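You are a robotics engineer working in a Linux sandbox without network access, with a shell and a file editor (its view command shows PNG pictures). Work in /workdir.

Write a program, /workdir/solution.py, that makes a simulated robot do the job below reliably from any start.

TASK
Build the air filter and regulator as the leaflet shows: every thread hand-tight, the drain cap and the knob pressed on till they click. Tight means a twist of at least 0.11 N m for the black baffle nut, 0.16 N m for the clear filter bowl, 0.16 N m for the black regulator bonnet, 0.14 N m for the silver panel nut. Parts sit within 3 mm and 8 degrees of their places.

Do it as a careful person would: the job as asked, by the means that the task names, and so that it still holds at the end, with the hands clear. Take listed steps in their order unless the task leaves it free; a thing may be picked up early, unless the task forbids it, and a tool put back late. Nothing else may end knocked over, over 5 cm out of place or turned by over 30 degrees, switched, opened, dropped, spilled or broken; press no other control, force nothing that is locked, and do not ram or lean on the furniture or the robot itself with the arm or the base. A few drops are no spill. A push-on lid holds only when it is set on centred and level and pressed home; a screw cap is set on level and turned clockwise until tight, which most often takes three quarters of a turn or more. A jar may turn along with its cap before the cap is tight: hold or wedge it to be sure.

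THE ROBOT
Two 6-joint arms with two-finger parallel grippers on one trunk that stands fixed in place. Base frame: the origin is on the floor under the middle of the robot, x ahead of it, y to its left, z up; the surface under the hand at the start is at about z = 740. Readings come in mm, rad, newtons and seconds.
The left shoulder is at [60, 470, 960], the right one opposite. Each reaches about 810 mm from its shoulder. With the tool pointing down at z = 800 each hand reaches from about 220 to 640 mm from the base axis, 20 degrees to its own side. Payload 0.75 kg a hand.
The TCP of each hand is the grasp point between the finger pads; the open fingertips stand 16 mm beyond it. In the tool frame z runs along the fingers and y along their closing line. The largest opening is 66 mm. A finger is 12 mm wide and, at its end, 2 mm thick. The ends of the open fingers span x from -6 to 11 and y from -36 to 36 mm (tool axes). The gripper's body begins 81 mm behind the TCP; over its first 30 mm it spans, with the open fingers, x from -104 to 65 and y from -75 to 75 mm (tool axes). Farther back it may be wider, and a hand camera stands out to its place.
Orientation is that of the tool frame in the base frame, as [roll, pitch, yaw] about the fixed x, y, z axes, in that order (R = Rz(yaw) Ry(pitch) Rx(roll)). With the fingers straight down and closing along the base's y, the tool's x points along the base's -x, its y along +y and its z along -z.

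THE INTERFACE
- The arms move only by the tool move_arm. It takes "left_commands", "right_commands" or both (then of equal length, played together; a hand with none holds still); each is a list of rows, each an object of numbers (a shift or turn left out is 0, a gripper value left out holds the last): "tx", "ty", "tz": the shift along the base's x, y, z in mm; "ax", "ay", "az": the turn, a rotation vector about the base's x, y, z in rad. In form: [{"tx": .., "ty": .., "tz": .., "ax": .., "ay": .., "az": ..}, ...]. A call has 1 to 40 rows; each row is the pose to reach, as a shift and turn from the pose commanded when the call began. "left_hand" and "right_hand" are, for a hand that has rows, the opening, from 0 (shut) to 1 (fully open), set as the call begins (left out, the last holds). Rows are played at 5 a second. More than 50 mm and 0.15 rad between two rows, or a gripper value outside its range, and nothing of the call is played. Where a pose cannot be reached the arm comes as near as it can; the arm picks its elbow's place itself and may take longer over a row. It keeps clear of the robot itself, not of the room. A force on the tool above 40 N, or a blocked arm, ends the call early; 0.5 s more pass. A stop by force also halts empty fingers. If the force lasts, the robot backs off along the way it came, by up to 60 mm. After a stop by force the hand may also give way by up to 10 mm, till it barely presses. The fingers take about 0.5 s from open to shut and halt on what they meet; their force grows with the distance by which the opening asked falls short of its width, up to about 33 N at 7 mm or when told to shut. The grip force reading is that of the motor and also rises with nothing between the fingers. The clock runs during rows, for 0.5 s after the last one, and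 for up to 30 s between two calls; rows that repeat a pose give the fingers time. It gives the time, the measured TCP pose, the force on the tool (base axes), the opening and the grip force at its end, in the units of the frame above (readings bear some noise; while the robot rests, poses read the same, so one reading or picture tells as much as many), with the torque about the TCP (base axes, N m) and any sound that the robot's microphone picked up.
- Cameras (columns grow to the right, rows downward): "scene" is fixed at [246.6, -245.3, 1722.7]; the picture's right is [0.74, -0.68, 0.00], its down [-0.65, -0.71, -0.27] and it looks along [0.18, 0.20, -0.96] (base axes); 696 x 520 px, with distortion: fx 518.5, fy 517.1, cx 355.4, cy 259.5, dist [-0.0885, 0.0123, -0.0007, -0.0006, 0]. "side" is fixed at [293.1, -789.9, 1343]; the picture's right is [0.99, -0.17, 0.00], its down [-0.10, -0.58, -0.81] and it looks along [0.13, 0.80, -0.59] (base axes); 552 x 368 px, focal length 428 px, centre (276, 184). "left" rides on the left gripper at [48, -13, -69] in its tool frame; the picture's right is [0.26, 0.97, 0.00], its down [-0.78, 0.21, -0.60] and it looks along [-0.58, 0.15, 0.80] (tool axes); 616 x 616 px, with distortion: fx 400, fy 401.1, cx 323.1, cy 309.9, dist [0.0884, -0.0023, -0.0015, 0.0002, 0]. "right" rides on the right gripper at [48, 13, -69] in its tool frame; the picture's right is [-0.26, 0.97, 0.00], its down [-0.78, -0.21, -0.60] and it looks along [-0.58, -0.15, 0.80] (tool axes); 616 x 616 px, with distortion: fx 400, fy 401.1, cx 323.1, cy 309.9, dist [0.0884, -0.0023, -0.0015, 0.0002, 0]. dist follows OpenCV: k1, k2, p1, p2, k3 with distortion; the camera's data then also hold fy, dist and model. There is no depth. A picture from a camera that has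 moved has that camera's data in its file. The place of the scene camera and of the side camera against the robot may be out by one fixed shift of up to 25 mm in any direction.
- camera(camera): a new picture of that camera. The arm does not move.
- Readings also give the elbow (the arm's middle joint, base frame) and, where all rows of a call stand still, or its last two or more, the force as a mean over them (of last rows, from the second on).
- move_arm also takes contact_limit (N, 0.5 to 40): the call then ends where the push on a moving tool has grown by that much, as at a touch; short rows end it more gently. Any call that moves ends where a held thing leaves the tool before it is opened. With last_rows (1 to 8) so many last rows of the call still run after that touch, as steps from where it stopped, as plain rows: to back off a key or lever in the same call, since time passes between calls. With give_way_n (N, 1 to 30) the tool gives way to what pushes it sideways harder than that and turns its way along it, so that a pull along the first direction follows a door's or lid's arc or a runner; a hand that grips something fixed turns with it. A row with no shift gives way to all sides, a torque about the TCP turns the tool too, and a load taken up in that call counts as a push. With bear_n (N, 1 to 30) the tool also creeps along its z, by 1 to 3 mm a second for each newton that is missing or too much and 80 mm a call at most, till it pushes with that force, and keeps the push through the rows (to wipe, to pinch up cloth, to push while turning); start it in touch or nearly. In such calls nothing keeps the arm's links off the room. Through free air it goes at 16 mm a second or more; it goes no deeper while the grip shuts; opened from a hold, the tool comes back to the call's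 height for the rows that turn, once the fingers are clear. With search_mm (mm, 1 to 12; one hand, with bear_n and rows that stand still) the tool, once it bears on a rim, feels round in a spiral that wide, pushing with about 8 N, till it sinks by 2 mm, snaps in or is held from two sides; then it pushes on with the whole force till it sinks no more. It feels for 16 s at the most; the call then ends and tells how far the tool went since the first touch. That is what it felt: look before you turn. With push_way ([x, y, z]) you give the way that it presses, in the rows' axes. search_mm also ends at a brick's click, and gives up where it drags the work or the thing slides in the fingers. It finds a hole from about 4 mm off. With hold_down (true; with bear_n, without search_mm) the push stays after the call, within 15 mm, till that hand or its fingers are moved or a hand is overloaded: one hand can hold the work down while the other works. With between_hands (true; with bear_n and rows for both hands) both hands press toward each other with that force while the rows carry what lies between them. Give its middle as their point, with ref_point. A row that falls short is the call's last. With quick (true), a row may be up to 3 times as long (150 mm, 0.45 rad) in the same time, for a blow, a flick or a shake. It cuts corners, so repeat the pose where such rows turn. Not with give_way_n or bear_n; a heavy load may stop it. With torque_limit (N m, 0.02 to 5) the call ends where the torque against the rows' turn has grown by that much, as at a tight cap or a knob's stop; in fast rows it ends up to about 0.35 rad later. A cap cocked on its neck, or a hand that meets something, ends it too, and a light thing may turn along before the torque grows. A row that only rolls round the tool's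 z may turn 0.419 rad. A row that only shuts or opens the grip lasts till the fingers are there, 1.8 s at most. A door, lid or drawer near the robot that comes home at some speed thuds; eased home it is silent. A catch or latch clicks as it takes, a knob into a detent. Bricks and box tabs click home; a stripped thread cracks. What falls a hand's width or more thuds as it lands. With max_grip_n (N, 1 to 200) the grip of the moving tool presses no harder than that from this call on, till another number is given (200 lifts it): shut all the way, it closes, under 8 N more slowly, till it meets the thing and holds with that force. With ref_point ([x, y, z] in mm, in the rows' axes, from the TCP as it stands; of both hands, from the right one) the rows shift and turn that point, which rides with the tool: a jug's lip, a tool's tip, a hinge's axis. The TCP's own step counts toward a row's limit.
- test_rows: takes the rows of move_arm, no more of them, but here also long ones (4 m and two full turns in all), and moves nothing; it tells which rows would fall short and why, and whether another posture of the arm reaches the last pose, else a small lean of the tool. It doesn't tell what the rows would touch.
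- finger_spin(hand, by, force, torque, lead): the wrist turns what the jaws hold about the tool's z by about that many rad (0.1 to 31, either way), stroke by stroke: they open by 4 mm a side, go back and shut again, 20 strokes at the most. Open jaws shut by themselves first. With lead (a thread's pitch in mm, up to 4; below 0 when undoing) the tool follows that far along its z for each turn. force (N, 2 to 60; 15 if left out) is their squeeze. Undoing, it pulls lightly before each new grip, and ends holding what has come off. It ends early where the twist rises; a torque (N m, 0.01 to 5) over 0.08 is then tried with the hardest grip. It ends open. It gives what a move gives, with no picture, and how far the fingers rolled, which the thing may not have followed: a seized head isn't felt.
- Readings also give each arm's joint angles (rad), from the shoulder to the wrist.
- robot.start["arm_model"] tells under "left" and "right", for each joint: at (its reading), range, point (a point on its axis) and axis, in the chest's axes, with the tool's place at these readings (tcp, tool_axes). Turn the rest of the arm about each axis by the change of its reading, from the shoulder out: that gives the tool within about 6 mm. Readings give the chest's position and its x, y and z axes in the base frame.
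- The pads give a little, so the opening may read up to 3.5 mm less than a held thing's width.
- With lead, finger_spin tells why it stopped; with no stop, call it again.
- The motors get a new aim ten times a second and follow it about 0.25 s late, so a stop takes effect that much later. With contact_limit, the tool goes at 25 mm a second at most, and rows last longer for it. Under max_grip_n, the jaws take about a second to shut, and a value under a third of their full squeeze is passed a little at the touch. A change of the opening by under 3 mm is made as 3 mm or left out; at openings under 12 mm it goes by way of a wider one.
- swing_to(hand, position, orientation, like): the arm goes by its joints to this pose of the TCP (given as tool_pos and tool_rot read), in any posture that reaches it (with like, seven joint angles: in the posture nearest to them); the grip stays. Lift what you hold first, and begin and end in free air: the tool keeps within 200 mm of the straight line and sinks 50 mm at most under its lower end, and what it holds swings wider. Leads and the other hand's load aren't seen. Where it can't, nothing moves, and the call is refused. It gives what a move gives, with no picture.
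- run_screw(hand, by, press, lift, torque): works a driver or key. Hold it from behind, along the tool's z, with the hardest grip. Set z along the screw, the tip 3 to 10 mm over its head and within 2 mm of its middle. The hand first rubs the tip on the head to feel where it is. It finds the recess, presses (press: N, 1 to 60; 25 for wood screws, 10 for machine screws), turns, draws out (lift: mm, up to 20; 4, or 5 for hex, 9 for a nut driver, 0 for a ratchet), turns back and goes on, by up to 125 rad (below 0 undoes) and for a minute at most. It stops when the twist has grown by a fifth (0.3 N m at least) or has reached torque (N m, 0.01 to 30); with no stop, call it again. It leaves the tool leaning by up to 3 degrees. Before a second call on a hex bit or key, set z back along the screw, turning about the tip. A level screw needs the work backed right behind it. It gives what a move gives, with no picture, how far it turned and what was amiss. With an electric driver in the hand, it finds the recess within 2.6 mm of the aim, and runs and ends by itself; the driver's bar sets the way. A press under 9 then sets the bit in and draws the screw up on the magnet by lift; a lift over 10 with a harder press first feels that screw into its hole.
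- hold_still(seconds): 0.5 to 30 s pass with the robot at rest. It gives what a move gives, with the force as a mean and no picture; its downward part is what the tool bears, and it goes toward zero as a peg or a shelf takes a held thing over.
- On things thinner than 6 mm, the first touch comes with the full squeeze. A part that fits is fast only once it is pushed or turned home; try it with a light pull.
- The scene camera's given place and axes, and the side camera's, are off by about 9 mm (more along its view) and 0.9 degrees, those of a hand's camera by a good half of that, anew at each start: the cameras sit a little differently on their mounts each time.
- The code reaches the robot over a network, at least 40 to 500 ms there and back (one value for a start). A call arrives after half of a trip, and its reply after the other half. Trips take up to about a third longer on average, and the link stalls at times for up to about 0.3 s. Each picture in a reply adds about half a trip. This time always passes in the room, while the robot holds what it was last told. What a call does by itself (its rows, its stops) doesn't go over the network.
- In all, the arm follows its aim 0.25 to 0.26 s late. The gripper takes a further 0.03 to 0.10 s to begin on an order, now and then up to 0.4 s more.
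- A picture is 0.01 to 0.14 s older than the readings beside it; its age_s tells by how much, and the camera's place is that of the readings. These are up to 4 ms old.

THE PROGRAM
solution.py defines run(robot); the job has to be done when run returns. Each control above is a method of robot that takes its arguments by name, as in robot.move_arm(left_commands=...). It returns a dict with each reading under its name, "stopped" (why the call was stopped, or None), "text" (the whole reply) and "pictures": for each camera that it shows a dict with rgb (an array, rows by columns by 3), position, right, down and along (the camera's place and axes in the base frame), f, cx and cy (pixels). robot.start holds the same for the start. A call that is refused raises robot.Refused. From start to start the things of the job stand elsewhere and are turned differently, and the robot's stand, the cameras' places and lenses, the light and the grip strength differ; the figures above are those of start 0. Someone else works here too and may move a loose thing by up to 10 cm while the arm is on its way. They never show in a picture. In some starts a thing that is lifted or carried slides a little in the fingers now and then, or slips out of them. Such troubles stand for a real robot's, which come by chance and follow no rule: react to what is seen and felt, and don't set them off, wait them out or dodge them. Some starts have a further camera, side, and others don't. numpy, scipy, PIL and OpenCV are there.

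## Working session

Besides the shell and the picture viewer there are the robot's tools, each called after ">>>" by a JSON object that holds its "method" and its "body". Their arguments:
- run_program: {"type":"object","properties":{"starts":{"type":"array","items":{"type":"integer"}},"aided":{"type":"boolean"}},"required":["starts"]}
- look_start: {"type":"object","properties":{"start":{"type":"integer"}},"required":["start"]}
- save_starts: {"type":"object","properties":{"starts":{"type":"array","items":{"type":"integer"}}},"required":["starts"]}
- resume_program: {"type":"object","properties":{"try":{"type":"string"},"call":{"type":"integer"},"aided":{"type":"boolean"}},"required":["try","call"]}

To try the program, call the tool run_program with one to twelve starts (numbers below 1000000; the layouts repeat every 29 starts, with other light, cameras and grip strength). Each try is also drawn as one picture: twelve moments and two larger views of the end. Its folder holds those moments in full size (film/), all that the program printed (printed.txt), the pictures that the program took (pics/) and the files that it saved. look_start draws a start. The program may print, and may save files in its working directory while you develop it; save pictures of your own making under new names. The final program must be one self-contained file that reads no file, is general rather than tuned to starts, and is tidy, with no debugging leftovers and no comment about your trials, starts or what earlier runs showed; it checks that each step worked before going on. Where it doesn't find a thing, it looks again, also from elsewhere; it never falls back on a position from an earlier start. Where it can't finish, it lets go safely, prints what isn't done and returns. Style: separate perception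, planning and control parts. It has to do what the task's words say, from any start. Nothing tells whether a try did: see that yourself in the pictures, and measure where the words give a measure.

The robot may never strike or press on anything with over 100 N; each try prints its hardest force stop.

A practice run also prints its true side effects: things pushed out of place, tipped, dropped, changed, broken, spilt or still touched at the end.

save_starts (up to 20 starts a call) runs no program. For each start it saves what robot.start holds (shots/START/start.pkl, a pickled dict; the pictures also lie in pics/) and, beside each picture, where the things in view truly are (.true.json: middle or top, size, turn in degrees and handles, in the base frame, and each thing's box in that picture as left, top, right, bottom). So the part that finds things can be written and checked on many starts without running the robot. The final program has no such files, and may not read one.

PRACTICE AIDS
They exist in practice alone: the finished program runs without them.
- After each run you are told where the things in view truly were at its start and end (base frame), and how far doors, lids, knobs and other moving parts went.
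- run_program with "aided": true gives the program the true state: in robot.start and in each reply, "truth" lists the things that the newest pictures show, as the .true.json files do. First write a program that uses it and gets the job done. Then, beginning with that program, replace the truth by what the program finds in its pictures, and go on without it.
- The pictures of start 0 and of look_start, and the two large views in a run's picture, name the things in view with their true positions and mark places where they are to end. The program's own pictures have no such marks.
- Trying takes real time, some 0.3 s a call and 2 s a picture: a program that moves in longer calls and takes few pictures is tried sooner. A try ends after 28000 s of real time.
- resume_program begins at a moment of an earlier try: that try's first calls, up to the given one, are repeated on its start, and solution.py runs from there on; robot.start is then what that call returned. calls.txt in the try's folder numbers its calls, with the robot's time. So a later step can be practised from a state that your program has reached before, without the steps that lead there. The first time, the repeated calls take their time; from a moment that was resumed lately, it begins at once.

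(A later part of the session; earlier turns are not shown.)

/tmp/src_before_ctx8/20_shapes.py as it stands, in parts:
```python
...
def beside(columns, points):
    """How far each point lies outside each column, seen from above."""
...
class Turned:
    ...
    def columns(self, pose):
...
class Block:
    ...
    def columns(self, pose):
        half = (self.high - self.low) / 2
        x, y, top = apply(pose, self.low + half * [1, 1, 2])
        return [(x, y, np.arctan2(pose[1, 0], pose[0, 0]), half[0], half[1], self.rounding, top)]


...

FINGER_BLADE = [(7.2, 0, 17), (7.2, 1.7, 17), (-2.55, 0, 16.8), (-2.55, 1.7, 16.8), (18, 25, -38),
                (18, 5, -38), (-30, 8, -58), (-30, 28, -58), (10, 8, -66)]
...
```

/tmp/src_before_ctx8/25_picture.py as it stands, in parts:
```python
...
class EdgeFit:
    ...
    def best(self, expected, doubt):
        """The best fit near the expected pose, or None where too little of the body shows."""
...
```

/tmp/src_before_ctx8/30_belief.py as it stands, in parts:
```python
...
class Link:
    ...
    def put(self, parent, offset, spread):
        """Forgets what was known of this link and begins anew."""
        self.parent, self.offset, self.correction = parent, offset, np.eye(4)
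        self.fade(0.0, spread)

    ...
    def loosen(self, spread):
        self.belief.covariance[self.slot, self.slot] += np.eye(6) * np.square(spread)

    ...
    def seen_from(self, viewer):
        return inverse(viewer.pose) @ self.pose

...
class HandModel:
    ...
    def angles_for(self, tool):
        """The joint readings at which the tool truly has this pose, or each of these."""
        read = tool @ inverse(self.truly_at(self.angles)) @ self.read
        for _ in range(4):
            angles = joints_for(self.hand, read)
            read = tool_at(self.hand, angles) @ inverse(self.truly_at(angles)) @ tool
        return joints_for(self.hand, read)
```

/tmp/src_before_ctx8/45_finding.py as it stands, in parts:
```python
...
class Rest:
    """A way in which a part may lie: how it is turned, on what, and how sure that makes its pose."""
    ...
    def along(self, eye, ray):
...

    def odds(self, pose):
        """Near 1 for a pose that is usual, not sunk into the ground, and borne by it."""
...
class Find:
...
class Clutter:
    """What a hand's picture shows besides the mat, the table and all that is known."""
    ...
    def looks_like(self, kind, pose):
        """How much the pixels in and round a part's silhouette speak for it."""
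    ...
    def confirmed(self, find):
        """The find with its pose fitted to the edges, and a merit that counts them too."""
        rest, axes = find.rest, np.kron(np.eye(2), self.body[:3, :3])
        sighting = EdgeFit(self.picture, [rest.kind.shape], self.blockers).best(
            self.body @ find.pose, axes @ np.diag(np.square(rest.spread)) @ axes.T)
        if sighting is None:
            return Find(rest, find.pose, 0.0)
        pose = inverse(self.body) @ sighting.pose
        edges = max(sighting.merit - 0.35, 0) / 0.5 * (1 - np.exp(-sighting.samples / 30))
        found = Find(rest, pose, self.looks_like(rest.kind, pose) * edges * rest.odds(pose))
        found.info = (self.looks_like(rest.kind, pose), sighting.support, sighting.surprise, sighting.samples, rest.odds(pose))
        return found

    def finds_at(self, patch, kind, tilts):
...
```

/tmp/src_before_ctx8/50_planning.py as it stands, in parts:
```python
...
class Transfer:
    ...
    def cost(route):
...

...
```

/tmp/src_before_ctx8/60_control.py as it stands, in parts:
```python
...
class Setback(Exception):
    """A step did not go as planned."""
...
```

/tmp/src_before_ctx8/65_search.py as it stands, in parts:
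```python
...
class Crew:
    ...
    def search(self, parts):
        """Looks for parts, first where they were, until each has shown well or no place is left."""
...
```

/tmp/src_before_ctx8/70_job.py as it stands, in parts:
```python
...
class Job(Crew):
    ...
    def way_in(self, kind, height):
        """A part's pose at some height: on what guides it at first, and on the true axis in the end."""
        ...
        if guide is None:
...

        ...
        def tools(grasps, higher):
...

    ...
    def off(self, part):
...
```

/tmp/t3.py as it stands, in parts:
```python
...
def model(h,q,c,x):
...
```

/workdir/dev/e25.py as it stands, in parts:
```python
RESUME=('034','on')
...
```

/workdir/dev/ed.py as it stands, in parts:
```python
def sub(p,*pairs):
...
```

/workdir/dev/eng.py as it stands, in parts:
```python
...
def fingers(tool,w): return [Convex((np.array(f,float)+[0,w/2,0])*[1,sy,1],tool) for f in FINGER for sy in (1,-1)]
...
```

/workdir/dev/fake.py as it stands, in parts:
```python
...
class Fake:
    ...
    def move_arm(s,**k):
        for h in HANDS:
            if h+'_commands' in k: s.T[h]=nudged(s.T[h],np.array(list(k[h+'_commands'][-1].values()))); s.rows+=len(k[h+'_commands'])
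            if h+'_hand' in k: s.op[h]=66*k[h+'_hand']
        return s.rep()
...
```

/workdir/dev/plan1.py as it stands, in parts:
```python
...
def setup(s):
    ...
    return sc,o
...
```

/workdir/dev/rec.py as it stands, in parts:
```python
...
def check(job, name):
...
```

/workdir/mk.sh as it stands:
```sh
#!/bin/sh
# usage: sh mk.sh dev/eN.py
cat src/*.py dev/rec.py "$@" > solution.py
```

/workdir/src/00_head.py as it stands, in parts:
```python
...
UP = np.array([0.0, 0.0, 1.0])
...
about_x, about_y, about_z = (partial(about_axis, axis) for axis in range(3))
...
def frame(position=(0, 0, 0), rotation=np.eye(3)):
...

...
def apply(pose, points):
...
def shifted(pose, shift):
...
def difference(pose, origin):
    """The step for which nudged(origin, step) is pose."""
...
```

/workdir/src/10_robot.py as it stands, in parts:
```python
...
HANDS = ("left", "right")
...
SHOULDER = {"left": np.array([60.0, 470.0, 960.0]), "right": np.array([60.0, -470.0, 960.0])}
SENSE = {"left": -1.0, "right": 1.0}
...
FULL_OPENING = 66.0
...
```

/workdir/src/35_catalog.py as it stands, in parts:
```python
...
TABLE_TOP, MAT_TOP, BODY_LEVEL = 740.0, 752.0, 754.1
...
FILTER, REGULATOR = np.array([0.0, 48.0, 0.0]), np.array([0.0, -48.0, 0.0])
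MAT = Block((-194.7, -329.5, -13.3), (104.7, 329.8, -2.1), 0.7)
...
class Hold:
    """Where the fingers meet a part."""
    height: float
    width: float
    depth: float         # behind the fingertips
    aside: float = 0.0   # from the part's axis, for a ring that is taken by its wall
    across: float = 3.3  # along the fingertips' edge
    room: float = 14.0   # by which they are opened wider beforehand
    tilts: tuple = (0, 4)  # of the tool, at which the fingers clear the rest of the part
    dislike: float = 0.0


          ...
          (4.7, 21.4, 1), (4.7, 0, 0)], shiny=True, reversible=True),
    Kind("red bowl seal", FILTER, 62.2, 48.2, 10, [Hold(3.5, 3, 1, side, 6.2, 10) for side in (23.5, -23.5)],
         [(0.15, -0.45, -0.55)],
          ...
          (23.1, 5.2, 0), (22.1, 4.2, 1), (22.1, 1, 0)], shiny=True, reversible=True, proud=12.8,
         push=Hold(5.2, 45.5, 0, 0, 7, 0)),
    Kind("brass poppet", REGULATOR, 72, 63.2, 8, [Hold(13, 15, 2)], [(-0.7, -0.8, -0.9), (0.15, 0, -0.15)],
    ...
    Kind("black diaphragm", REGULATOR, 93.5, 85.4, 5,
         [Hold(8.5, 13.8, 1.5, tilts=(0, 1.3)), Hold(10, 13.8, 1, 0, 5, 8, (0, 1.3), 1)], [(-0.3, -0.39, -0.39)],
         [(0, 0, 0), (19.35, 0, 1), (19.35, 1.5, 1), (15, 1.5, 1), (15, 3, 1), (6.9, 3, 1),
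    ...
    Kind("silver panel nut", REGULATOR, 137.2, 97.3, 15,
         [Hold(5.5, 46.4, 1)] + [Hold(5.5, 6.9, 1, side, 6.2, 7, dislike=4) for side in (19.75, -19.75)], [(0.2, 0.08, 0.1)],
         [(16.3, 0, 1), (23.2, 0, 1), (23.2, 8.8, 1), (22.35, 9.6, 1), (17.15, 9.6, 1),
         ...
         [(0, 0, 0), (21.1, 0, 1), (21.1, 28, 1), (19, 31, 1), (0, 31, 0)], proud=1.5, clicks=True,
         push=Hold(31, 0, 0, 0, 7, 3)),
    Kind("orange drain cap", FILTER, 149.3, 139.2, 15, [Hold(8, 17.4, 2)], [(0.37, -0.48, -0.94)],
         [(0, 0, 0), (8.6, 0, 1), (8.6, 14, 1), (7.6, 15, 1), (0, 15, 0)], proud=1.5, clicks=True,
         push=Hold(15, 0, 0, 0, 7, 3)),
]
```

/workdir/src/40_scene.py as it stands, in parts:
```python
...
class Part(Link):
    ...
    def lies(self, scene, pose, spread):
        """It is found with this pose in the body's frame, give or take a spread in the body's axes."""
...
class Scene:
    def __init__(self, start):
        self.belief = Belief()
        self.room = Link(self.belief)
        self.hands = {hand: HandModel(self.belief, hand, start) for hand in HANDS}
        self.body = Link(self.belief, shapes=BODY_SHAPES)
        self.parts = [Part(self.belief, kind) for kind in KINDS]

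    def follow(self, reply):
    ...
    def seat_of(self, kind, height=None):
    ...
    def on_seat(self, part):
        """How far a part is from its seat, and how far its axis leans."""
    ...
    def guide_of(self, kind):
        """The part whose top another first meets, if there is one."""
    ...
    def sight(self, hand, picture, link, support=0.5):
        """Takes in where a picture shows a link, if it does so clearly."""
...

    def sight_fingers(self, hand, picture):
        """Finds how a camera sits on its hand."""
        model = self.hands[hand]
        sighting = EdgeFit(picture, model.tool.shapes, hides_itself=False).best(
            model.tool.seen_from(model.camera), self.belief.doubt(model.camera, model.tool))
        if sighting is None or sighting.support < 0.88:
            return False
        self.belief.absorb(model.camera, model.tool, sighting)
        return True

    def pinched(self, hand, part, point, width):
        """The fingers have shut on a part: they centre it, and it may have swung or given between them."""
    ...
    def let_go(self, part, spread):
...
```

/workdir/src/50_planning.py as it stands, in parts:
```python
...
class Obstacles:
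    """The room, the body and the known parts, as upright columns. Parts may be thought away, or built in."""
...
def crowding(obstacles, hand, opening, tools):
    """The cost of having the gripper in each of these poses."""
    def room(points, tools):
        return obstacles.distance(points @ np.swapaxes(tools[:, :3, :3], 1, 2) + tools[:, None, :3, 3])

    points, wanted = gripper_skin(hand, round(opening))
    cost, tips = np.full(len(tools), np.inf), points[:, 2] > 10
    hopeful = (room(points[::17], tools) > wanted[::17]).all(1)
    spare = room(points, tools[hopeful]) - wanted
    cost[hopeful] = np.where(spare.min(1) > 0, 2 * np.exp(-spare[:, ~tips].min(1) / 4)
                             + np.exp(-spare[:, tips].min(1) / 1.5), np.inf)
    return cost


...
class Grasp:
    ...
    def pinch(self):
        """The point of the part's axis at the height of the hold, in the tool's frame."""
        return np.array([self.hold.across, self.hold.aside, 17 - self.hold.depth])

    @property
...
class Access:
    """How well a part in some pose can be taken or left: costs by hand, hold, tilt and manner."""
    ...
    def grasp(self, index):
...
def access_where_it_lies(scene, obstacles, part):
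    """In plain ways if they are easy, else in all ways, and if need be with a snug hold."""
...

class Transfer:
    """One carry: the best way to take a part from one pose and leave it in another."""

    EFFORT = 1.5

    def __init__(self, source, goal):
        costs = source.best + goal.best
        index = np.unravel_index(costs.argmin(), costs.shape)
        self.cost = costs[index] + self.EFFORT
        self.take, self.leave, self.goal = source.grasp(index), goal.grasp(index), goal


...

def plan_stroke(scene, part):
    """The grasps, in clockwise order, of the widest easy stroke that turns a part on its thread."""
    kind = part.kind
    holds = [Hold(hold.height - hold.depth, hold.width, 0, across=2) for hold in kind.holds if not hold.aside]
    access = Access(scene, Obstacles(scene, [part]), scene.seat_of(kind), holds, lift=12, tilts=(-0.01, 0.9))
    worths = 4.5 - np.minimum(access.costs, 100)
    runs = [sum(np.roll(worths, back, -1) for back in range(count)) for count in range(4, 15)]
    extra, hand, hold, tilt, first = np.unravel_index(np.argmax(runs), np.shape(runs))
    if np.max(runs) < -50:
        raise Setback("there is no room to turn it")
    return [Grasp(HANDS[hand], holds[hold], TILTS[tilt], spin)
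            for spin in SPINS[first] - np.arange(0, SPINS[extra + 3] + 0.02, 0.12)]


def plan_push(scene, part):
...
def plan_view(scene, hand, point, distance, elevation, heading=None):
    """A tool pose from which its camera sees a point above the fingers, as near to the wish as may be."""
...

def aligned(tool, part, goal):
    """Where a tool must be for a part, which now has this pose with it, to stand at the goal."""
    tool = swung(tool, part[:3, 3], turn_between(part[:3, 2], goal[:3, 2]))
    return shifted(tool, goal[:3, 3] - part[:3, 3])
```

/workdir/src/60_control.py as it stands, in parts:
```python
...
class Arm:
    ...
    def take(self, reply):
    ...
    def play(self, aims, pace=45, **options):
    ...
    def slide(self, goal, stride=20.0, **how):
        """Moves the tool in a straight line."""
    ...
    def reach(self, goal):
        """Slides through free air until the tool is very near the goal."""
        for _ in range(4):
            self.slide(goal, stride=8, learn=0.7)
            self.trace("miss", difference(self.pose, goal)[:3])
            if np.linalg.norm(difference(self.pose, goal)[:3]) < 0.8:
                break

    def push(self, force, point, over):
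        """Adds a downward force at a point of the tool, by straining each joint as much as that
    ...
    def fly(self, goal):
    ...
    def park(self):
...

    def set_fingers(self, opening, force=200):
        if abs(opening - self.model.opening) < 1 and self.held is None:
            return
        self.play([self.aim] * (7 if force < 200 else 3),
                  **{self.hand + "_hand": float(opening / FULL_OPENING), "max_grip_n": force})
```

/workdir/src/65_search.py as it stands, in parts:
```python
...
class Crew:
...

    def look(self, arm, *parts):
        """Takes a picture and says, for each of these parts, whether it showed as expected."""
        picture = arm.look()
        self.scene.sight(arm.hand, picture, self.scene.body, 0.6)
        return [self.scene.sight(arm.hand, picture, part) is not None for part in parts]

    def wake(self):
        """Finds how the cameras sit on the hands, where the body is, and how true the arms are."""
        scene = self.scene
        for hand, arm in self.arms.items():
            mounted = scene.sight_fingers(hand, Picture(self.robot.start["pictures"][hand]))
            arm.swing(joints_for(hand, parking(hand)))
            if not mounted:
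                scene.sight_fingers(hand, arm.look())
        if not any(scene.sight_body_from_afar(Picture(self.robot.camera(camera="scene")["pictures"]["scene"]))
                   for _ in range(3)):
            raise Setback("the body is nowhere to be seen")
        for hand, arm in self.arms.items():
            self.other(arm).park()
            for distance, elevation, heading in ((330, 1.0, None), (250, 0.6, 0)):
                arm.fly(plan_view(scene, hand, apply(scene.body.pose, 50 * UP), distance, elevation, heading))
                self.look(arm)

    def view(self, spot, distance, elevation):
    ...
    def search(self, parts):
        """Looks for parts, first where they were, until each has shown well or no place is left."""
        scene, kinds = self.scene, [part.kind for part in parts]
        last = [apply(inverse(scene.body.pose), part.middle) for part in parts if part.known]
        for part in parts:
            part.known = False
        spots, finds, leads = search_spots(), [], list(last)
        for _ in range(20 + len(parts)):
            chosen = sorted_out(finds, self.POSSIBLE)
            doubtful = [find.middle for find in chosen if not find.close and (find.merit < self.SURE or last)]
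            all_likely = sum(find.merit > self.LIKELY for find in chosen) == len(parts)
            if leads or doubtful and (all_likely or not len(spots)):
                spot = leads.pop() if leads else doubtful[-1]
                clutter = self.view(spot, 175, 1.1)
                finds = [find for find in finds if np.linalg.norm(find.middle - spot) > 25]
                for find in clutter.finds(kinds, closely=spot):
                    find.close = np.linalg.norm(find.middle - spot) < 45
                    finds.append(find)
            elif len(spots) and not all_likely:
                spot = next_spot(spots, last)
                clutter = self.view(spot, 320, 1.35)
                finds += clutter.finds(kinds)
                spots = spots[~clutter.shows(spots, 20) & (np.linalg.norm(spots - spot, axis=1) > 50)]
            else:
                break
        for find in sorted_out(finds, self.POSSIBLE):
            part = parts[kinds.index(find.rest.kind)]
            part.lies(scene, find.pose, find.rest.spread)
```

```bash
cd /workdir; cat > /tmp/e.py <<'EOF'
exec(open('dev/ed.py').read())
s=open('src/50_planning.py').read()
a=s.index('class Transfer'); b=s.index('def plan_stroke')
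s=s[:a]+'''class Carry:
    """The best way to take a part from one pose and leave it in another."""

    EFFORT = 1.5

    def __init__(self, source, goal, to_seat=False):
        costs = source.best + goal.best
        index = np.unravel_index(costs.argmin(), costs.shape)
        self.cost, self.to_seat = costs[index] + self.EFFORT, to_seat
        self.take, self.leave, self.goal = source.grasp(index), goal.grasp(index), goal


def free_places(scene, obstacles, kind, rotations, count):
    """Poses in which a part, turned in one of these ways, could rest at roomy spots of the mat."""
    grid = np.array(list(product(np.arange(-160, 50, 12), np.arange(-270, 310, 12), [0])))
    grid = apply(scene.body.pose, grid[(grid > MAT.low + kind.reach)[:, :2].all(1)
                                       & (grid < MAT.high - kind.reach)[:, :2].all(1)])
    standing = obstacles.columns[obstacles.columns[:, 6] > MAT_TOP + 2]
    room = beside(standing, grid).min(1)
    for _ in range(count):
        spot = grid[room.argmax()].copy()
        room[np.linalg.norm(grid - spot, axis=1) < 70] = 0
        for rotation in rotations:
            pose = Rest(kind, rotation, MAT_TOP, ()).along(spot, -UP)
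            if beside(standing, apply(pose, kind.shape.rings)).min() > 10:
                yield pose


def best_carry(scene, kind, here, obstacles, to_seat):
    """The next carry on a part's way to its seat: there at once, or to stand or lie on the mat."""
    access, least = partial(Access, scene, obstacles, holds=kind.holds), here.best.min()
    if np.isinf(least):
        return None
    seat = access(scene.seat_of(kind, kind.seat + kind.proud), lift=kind.entry - kind.seat + 15, tilts=(-0.3, 0.9))
    totals, stands = {}, []
    if to_seat:
        carry = Carry(here, seat, to_seat)
        totals[carry] = carry.cost
    side = about_y(min(kind.rests, key=lambda tilt: abs(tilt - np.pi / 2)))
    for rotations, count, enough in (([np.eye(3)], 5, 5), (about_z(np.arange(8) * np.pi / 4) @ side, 3, 11)):
        if min(totals.values(), default=np.inf) < least + enough:
            break
        places = [access(pose) for pose in free_places(scene, obstacles, kind, rotations, count)]
        for place in places:
            onward = [Carry(place, stand).cost + Carry(stand, seat).cost for stand in stands]
            carry = Carry(here, place)
            totals[carry] = carry.cost + min(Carry(place, seat).cost, place.best.min() + 14, *onward)
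        stands = places
    return min((carry for carry in totals if np.isfinite(carry.cost)), key=totals.get, default=None)


def plan_carry(scene, part, to_seat=True):
    obstacles = Obstacles(scene, [part])
    return best_carry(scene, part.kind, access_where_it_lies(scene, obstacles, part), obstacles, to_seat)


def plan_clearing(scene, part):
    """A carry that takes a part from where the growing assembly would come to bar it, if it lies there."""
    before = scene.parts[:scene.parts.index(part)]
    later = Access(scene, Obstacles(scene, [part, *before], before), part.pose, part.kind.holds).best.min()
    if later < 3.5:
        return None
    here = access_where_it_lies(scene, Obstacles(scene, [part]), part)
    if here.best.min() > later - 0.5:
        return None
    return best_carry(scene, part.kind, here, Obstacles(scene, [part], before), to_seat=False)


'''+s[b:]
open('src/50_planning.py','w').write(s)
sub('src/50_planning.py',
("""    hopeful = (room(points[::17], tools) > wanted[::17]).all(1)
    spare = room(points, tools[hopeful]) - wanted
    cost[hopeful] = np.where(spare.min(1) > 0, 2 * np.exp(-spare[:, ~tips].min(1) / 4)
                             + np.exp(-spare[:, tips].min(1) / 1.5), np.inf)
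""","""    hopeful = (room(points[::17], tools) > wanted[::17] - 1.5).all(1)
    spare = room(points, tools[hopeful]) - wanted
    lack = np.maximum(-spare.min(1), 0)
    cost[hopeful] = (2 * np.exp(-spare[:, ~tips].min(1) / 4) + np.exp(-spare[:, tips].min(1) / 1.5)
                     + np.where(lack < 1.5, 4 * lack, np.inf))
"""),
("""        return np.array([self.hold.across, self.hold.aside, 17 - self.hold.depth])
""","""        across = TIP_MIDDLE + np.copysign(self.hold.across, self.tilt + 0.01)
        return np.stack(np.broadcast_arrays(across, self.hold.aside, 17 - self.hold.depth), -1)
"""),
("0, across=2)","0, across=0)"))
sub('src/20_shapes.py',("FINGER_BLADE =","TIP_MIDDLE = 2.3\nFINGER_BLADE ="))
sub('src/35_catalog.py',
("across: float = 3.3  # along the fingertips' edge","across: float = 1.0  # from the middle of the fingertips' edge, toward its lower corner"),
("side, 6.2, 10)","side, 3.9, 10)"),("Hold(5.2, 45.5, 0, 0, 7, 0)","Hold(5.2, 45.5, 0, 0, 4.7, 0)"),
("Hold(10, 13.8, 1, 0, 5, 8,","Hold(10, 13.8, 1, 0, 2.7, 8,"),("side, 6.2, 7,","side, 3.9, 7,"),
("Hold(31, 0, 0, 0, 7, 3)","Hold(31, 0, 0, 0, 4.7, 3)"),("Hold(15, 0, 0, 0, 7, 3)","Hold(15, 0, 0, 0, 4.7, 3)"))
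EOF
python3 /tmp/e.py; cat > dev/plan2.py <<'EOF'
exec(open('dev/plan1.py').read())
def show(r): return ">".join("%s%d%s%s/%.0f"%(x.take.hand[0],round(np.degrees(x.take.tilt)),"c%d"%round(np.degrees(x.take.cant)) if x.take.cant else "","w" if x.take.hold.dislike else "",x.cost) for x in r)
def sweep2(starts,thr=7):
  for s in starts:
    sc,o=setup(s); out=[]; t0=time.time(); nm=lambda p:p.kind.name.split()[-2][:2]+p.kind.name.split()[-1][:4]
    for p in sc.parts:
        r=plan_clearing(sc,p)
        if r: out.append('['+nm(p)+':'+show([r])+']'); p.put(None,r.goal.pose,0)
    t1=time.time()
    for p in sc.parts:
        R=[]
        while len(R)<5:
            r=plan_carry(sc,p)
            if r is None: out.append(nm(p)+':NONE'); break
            R.append(r); p.put(None,r.goal.pose,0)
            if r.to_seat: break
        if len(R)>1 or R and R[0].cost>thr: out.append(nm(p)+':'+show(R))
        p.put(None,sc.seat_of(p.kind),0)
    print(s,o,'%.0f+%.0fs'%(t1-t0,time.time()-t1),' '.join(out),flush=True)
EOF
(echo "exec(open('dev/plan2.py').read()); sweep2([2,5,9,16,22,6,7,10,11])" | timeout 1500 python3 - > /tmp/p1.txt 2>&1 &) ; echo "exec(open('dev/plan2.py').read()); sweep2([15,19,20,23,24,25,26,28,27])" | timeout 560 python3 - ; sleep 15; cat /tmp/p1.txt
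```

```text
15 [0. 0.] 7+18s rebonn:r60/4>r20/2
19 [0. 0.] 16+12s [rebonn:l-115w/10]
20 [  0. -50.] 4+15s brpopp:r-55/6>r5/2 bldiap:l30/3>r5/2
23 [  0. -50.] 7+10s [banut:r45/7]
24 [  0. -50.] 14+32s panut:r12c12w/11>r10/2
25 [50.  0.] 20+10s [panut:r-40w/8]
26 [  0. -50.] 17+11s [panut:r50/5]
28 [ 0. 50.] 8+20s panut:l55w/13>r25/2
27 [50.  0.] 5+9s maspri:NONE
2 [ 0. 50.] 11+7s [vaspri:r58w/6]
5 [50.  0.] 18+10s [panut:r-40c-24w/20]
9 [0. 0.] 9+17s [maspri:r-35/5] spbutt:r-135w/5>r40/3
16 [  50. -100.] 10+18s [bldiap:r-30c-24w/11] rebonn:r115/2>r40/3
22 [  0. -50.] 9+11s [banut:r58c12/5]
6 [50. 50.] 5+19s rebonn:r100/2>l45/3
7 [0. 0.] 5+23s rebonn:r90/2>r45/3
10 [  50. -100.] 12+20s [bldiap:r-30/6] rebonn:r90/2>r40/3
11 [0. 0.] 22+11s [panut:r-27/5]
```

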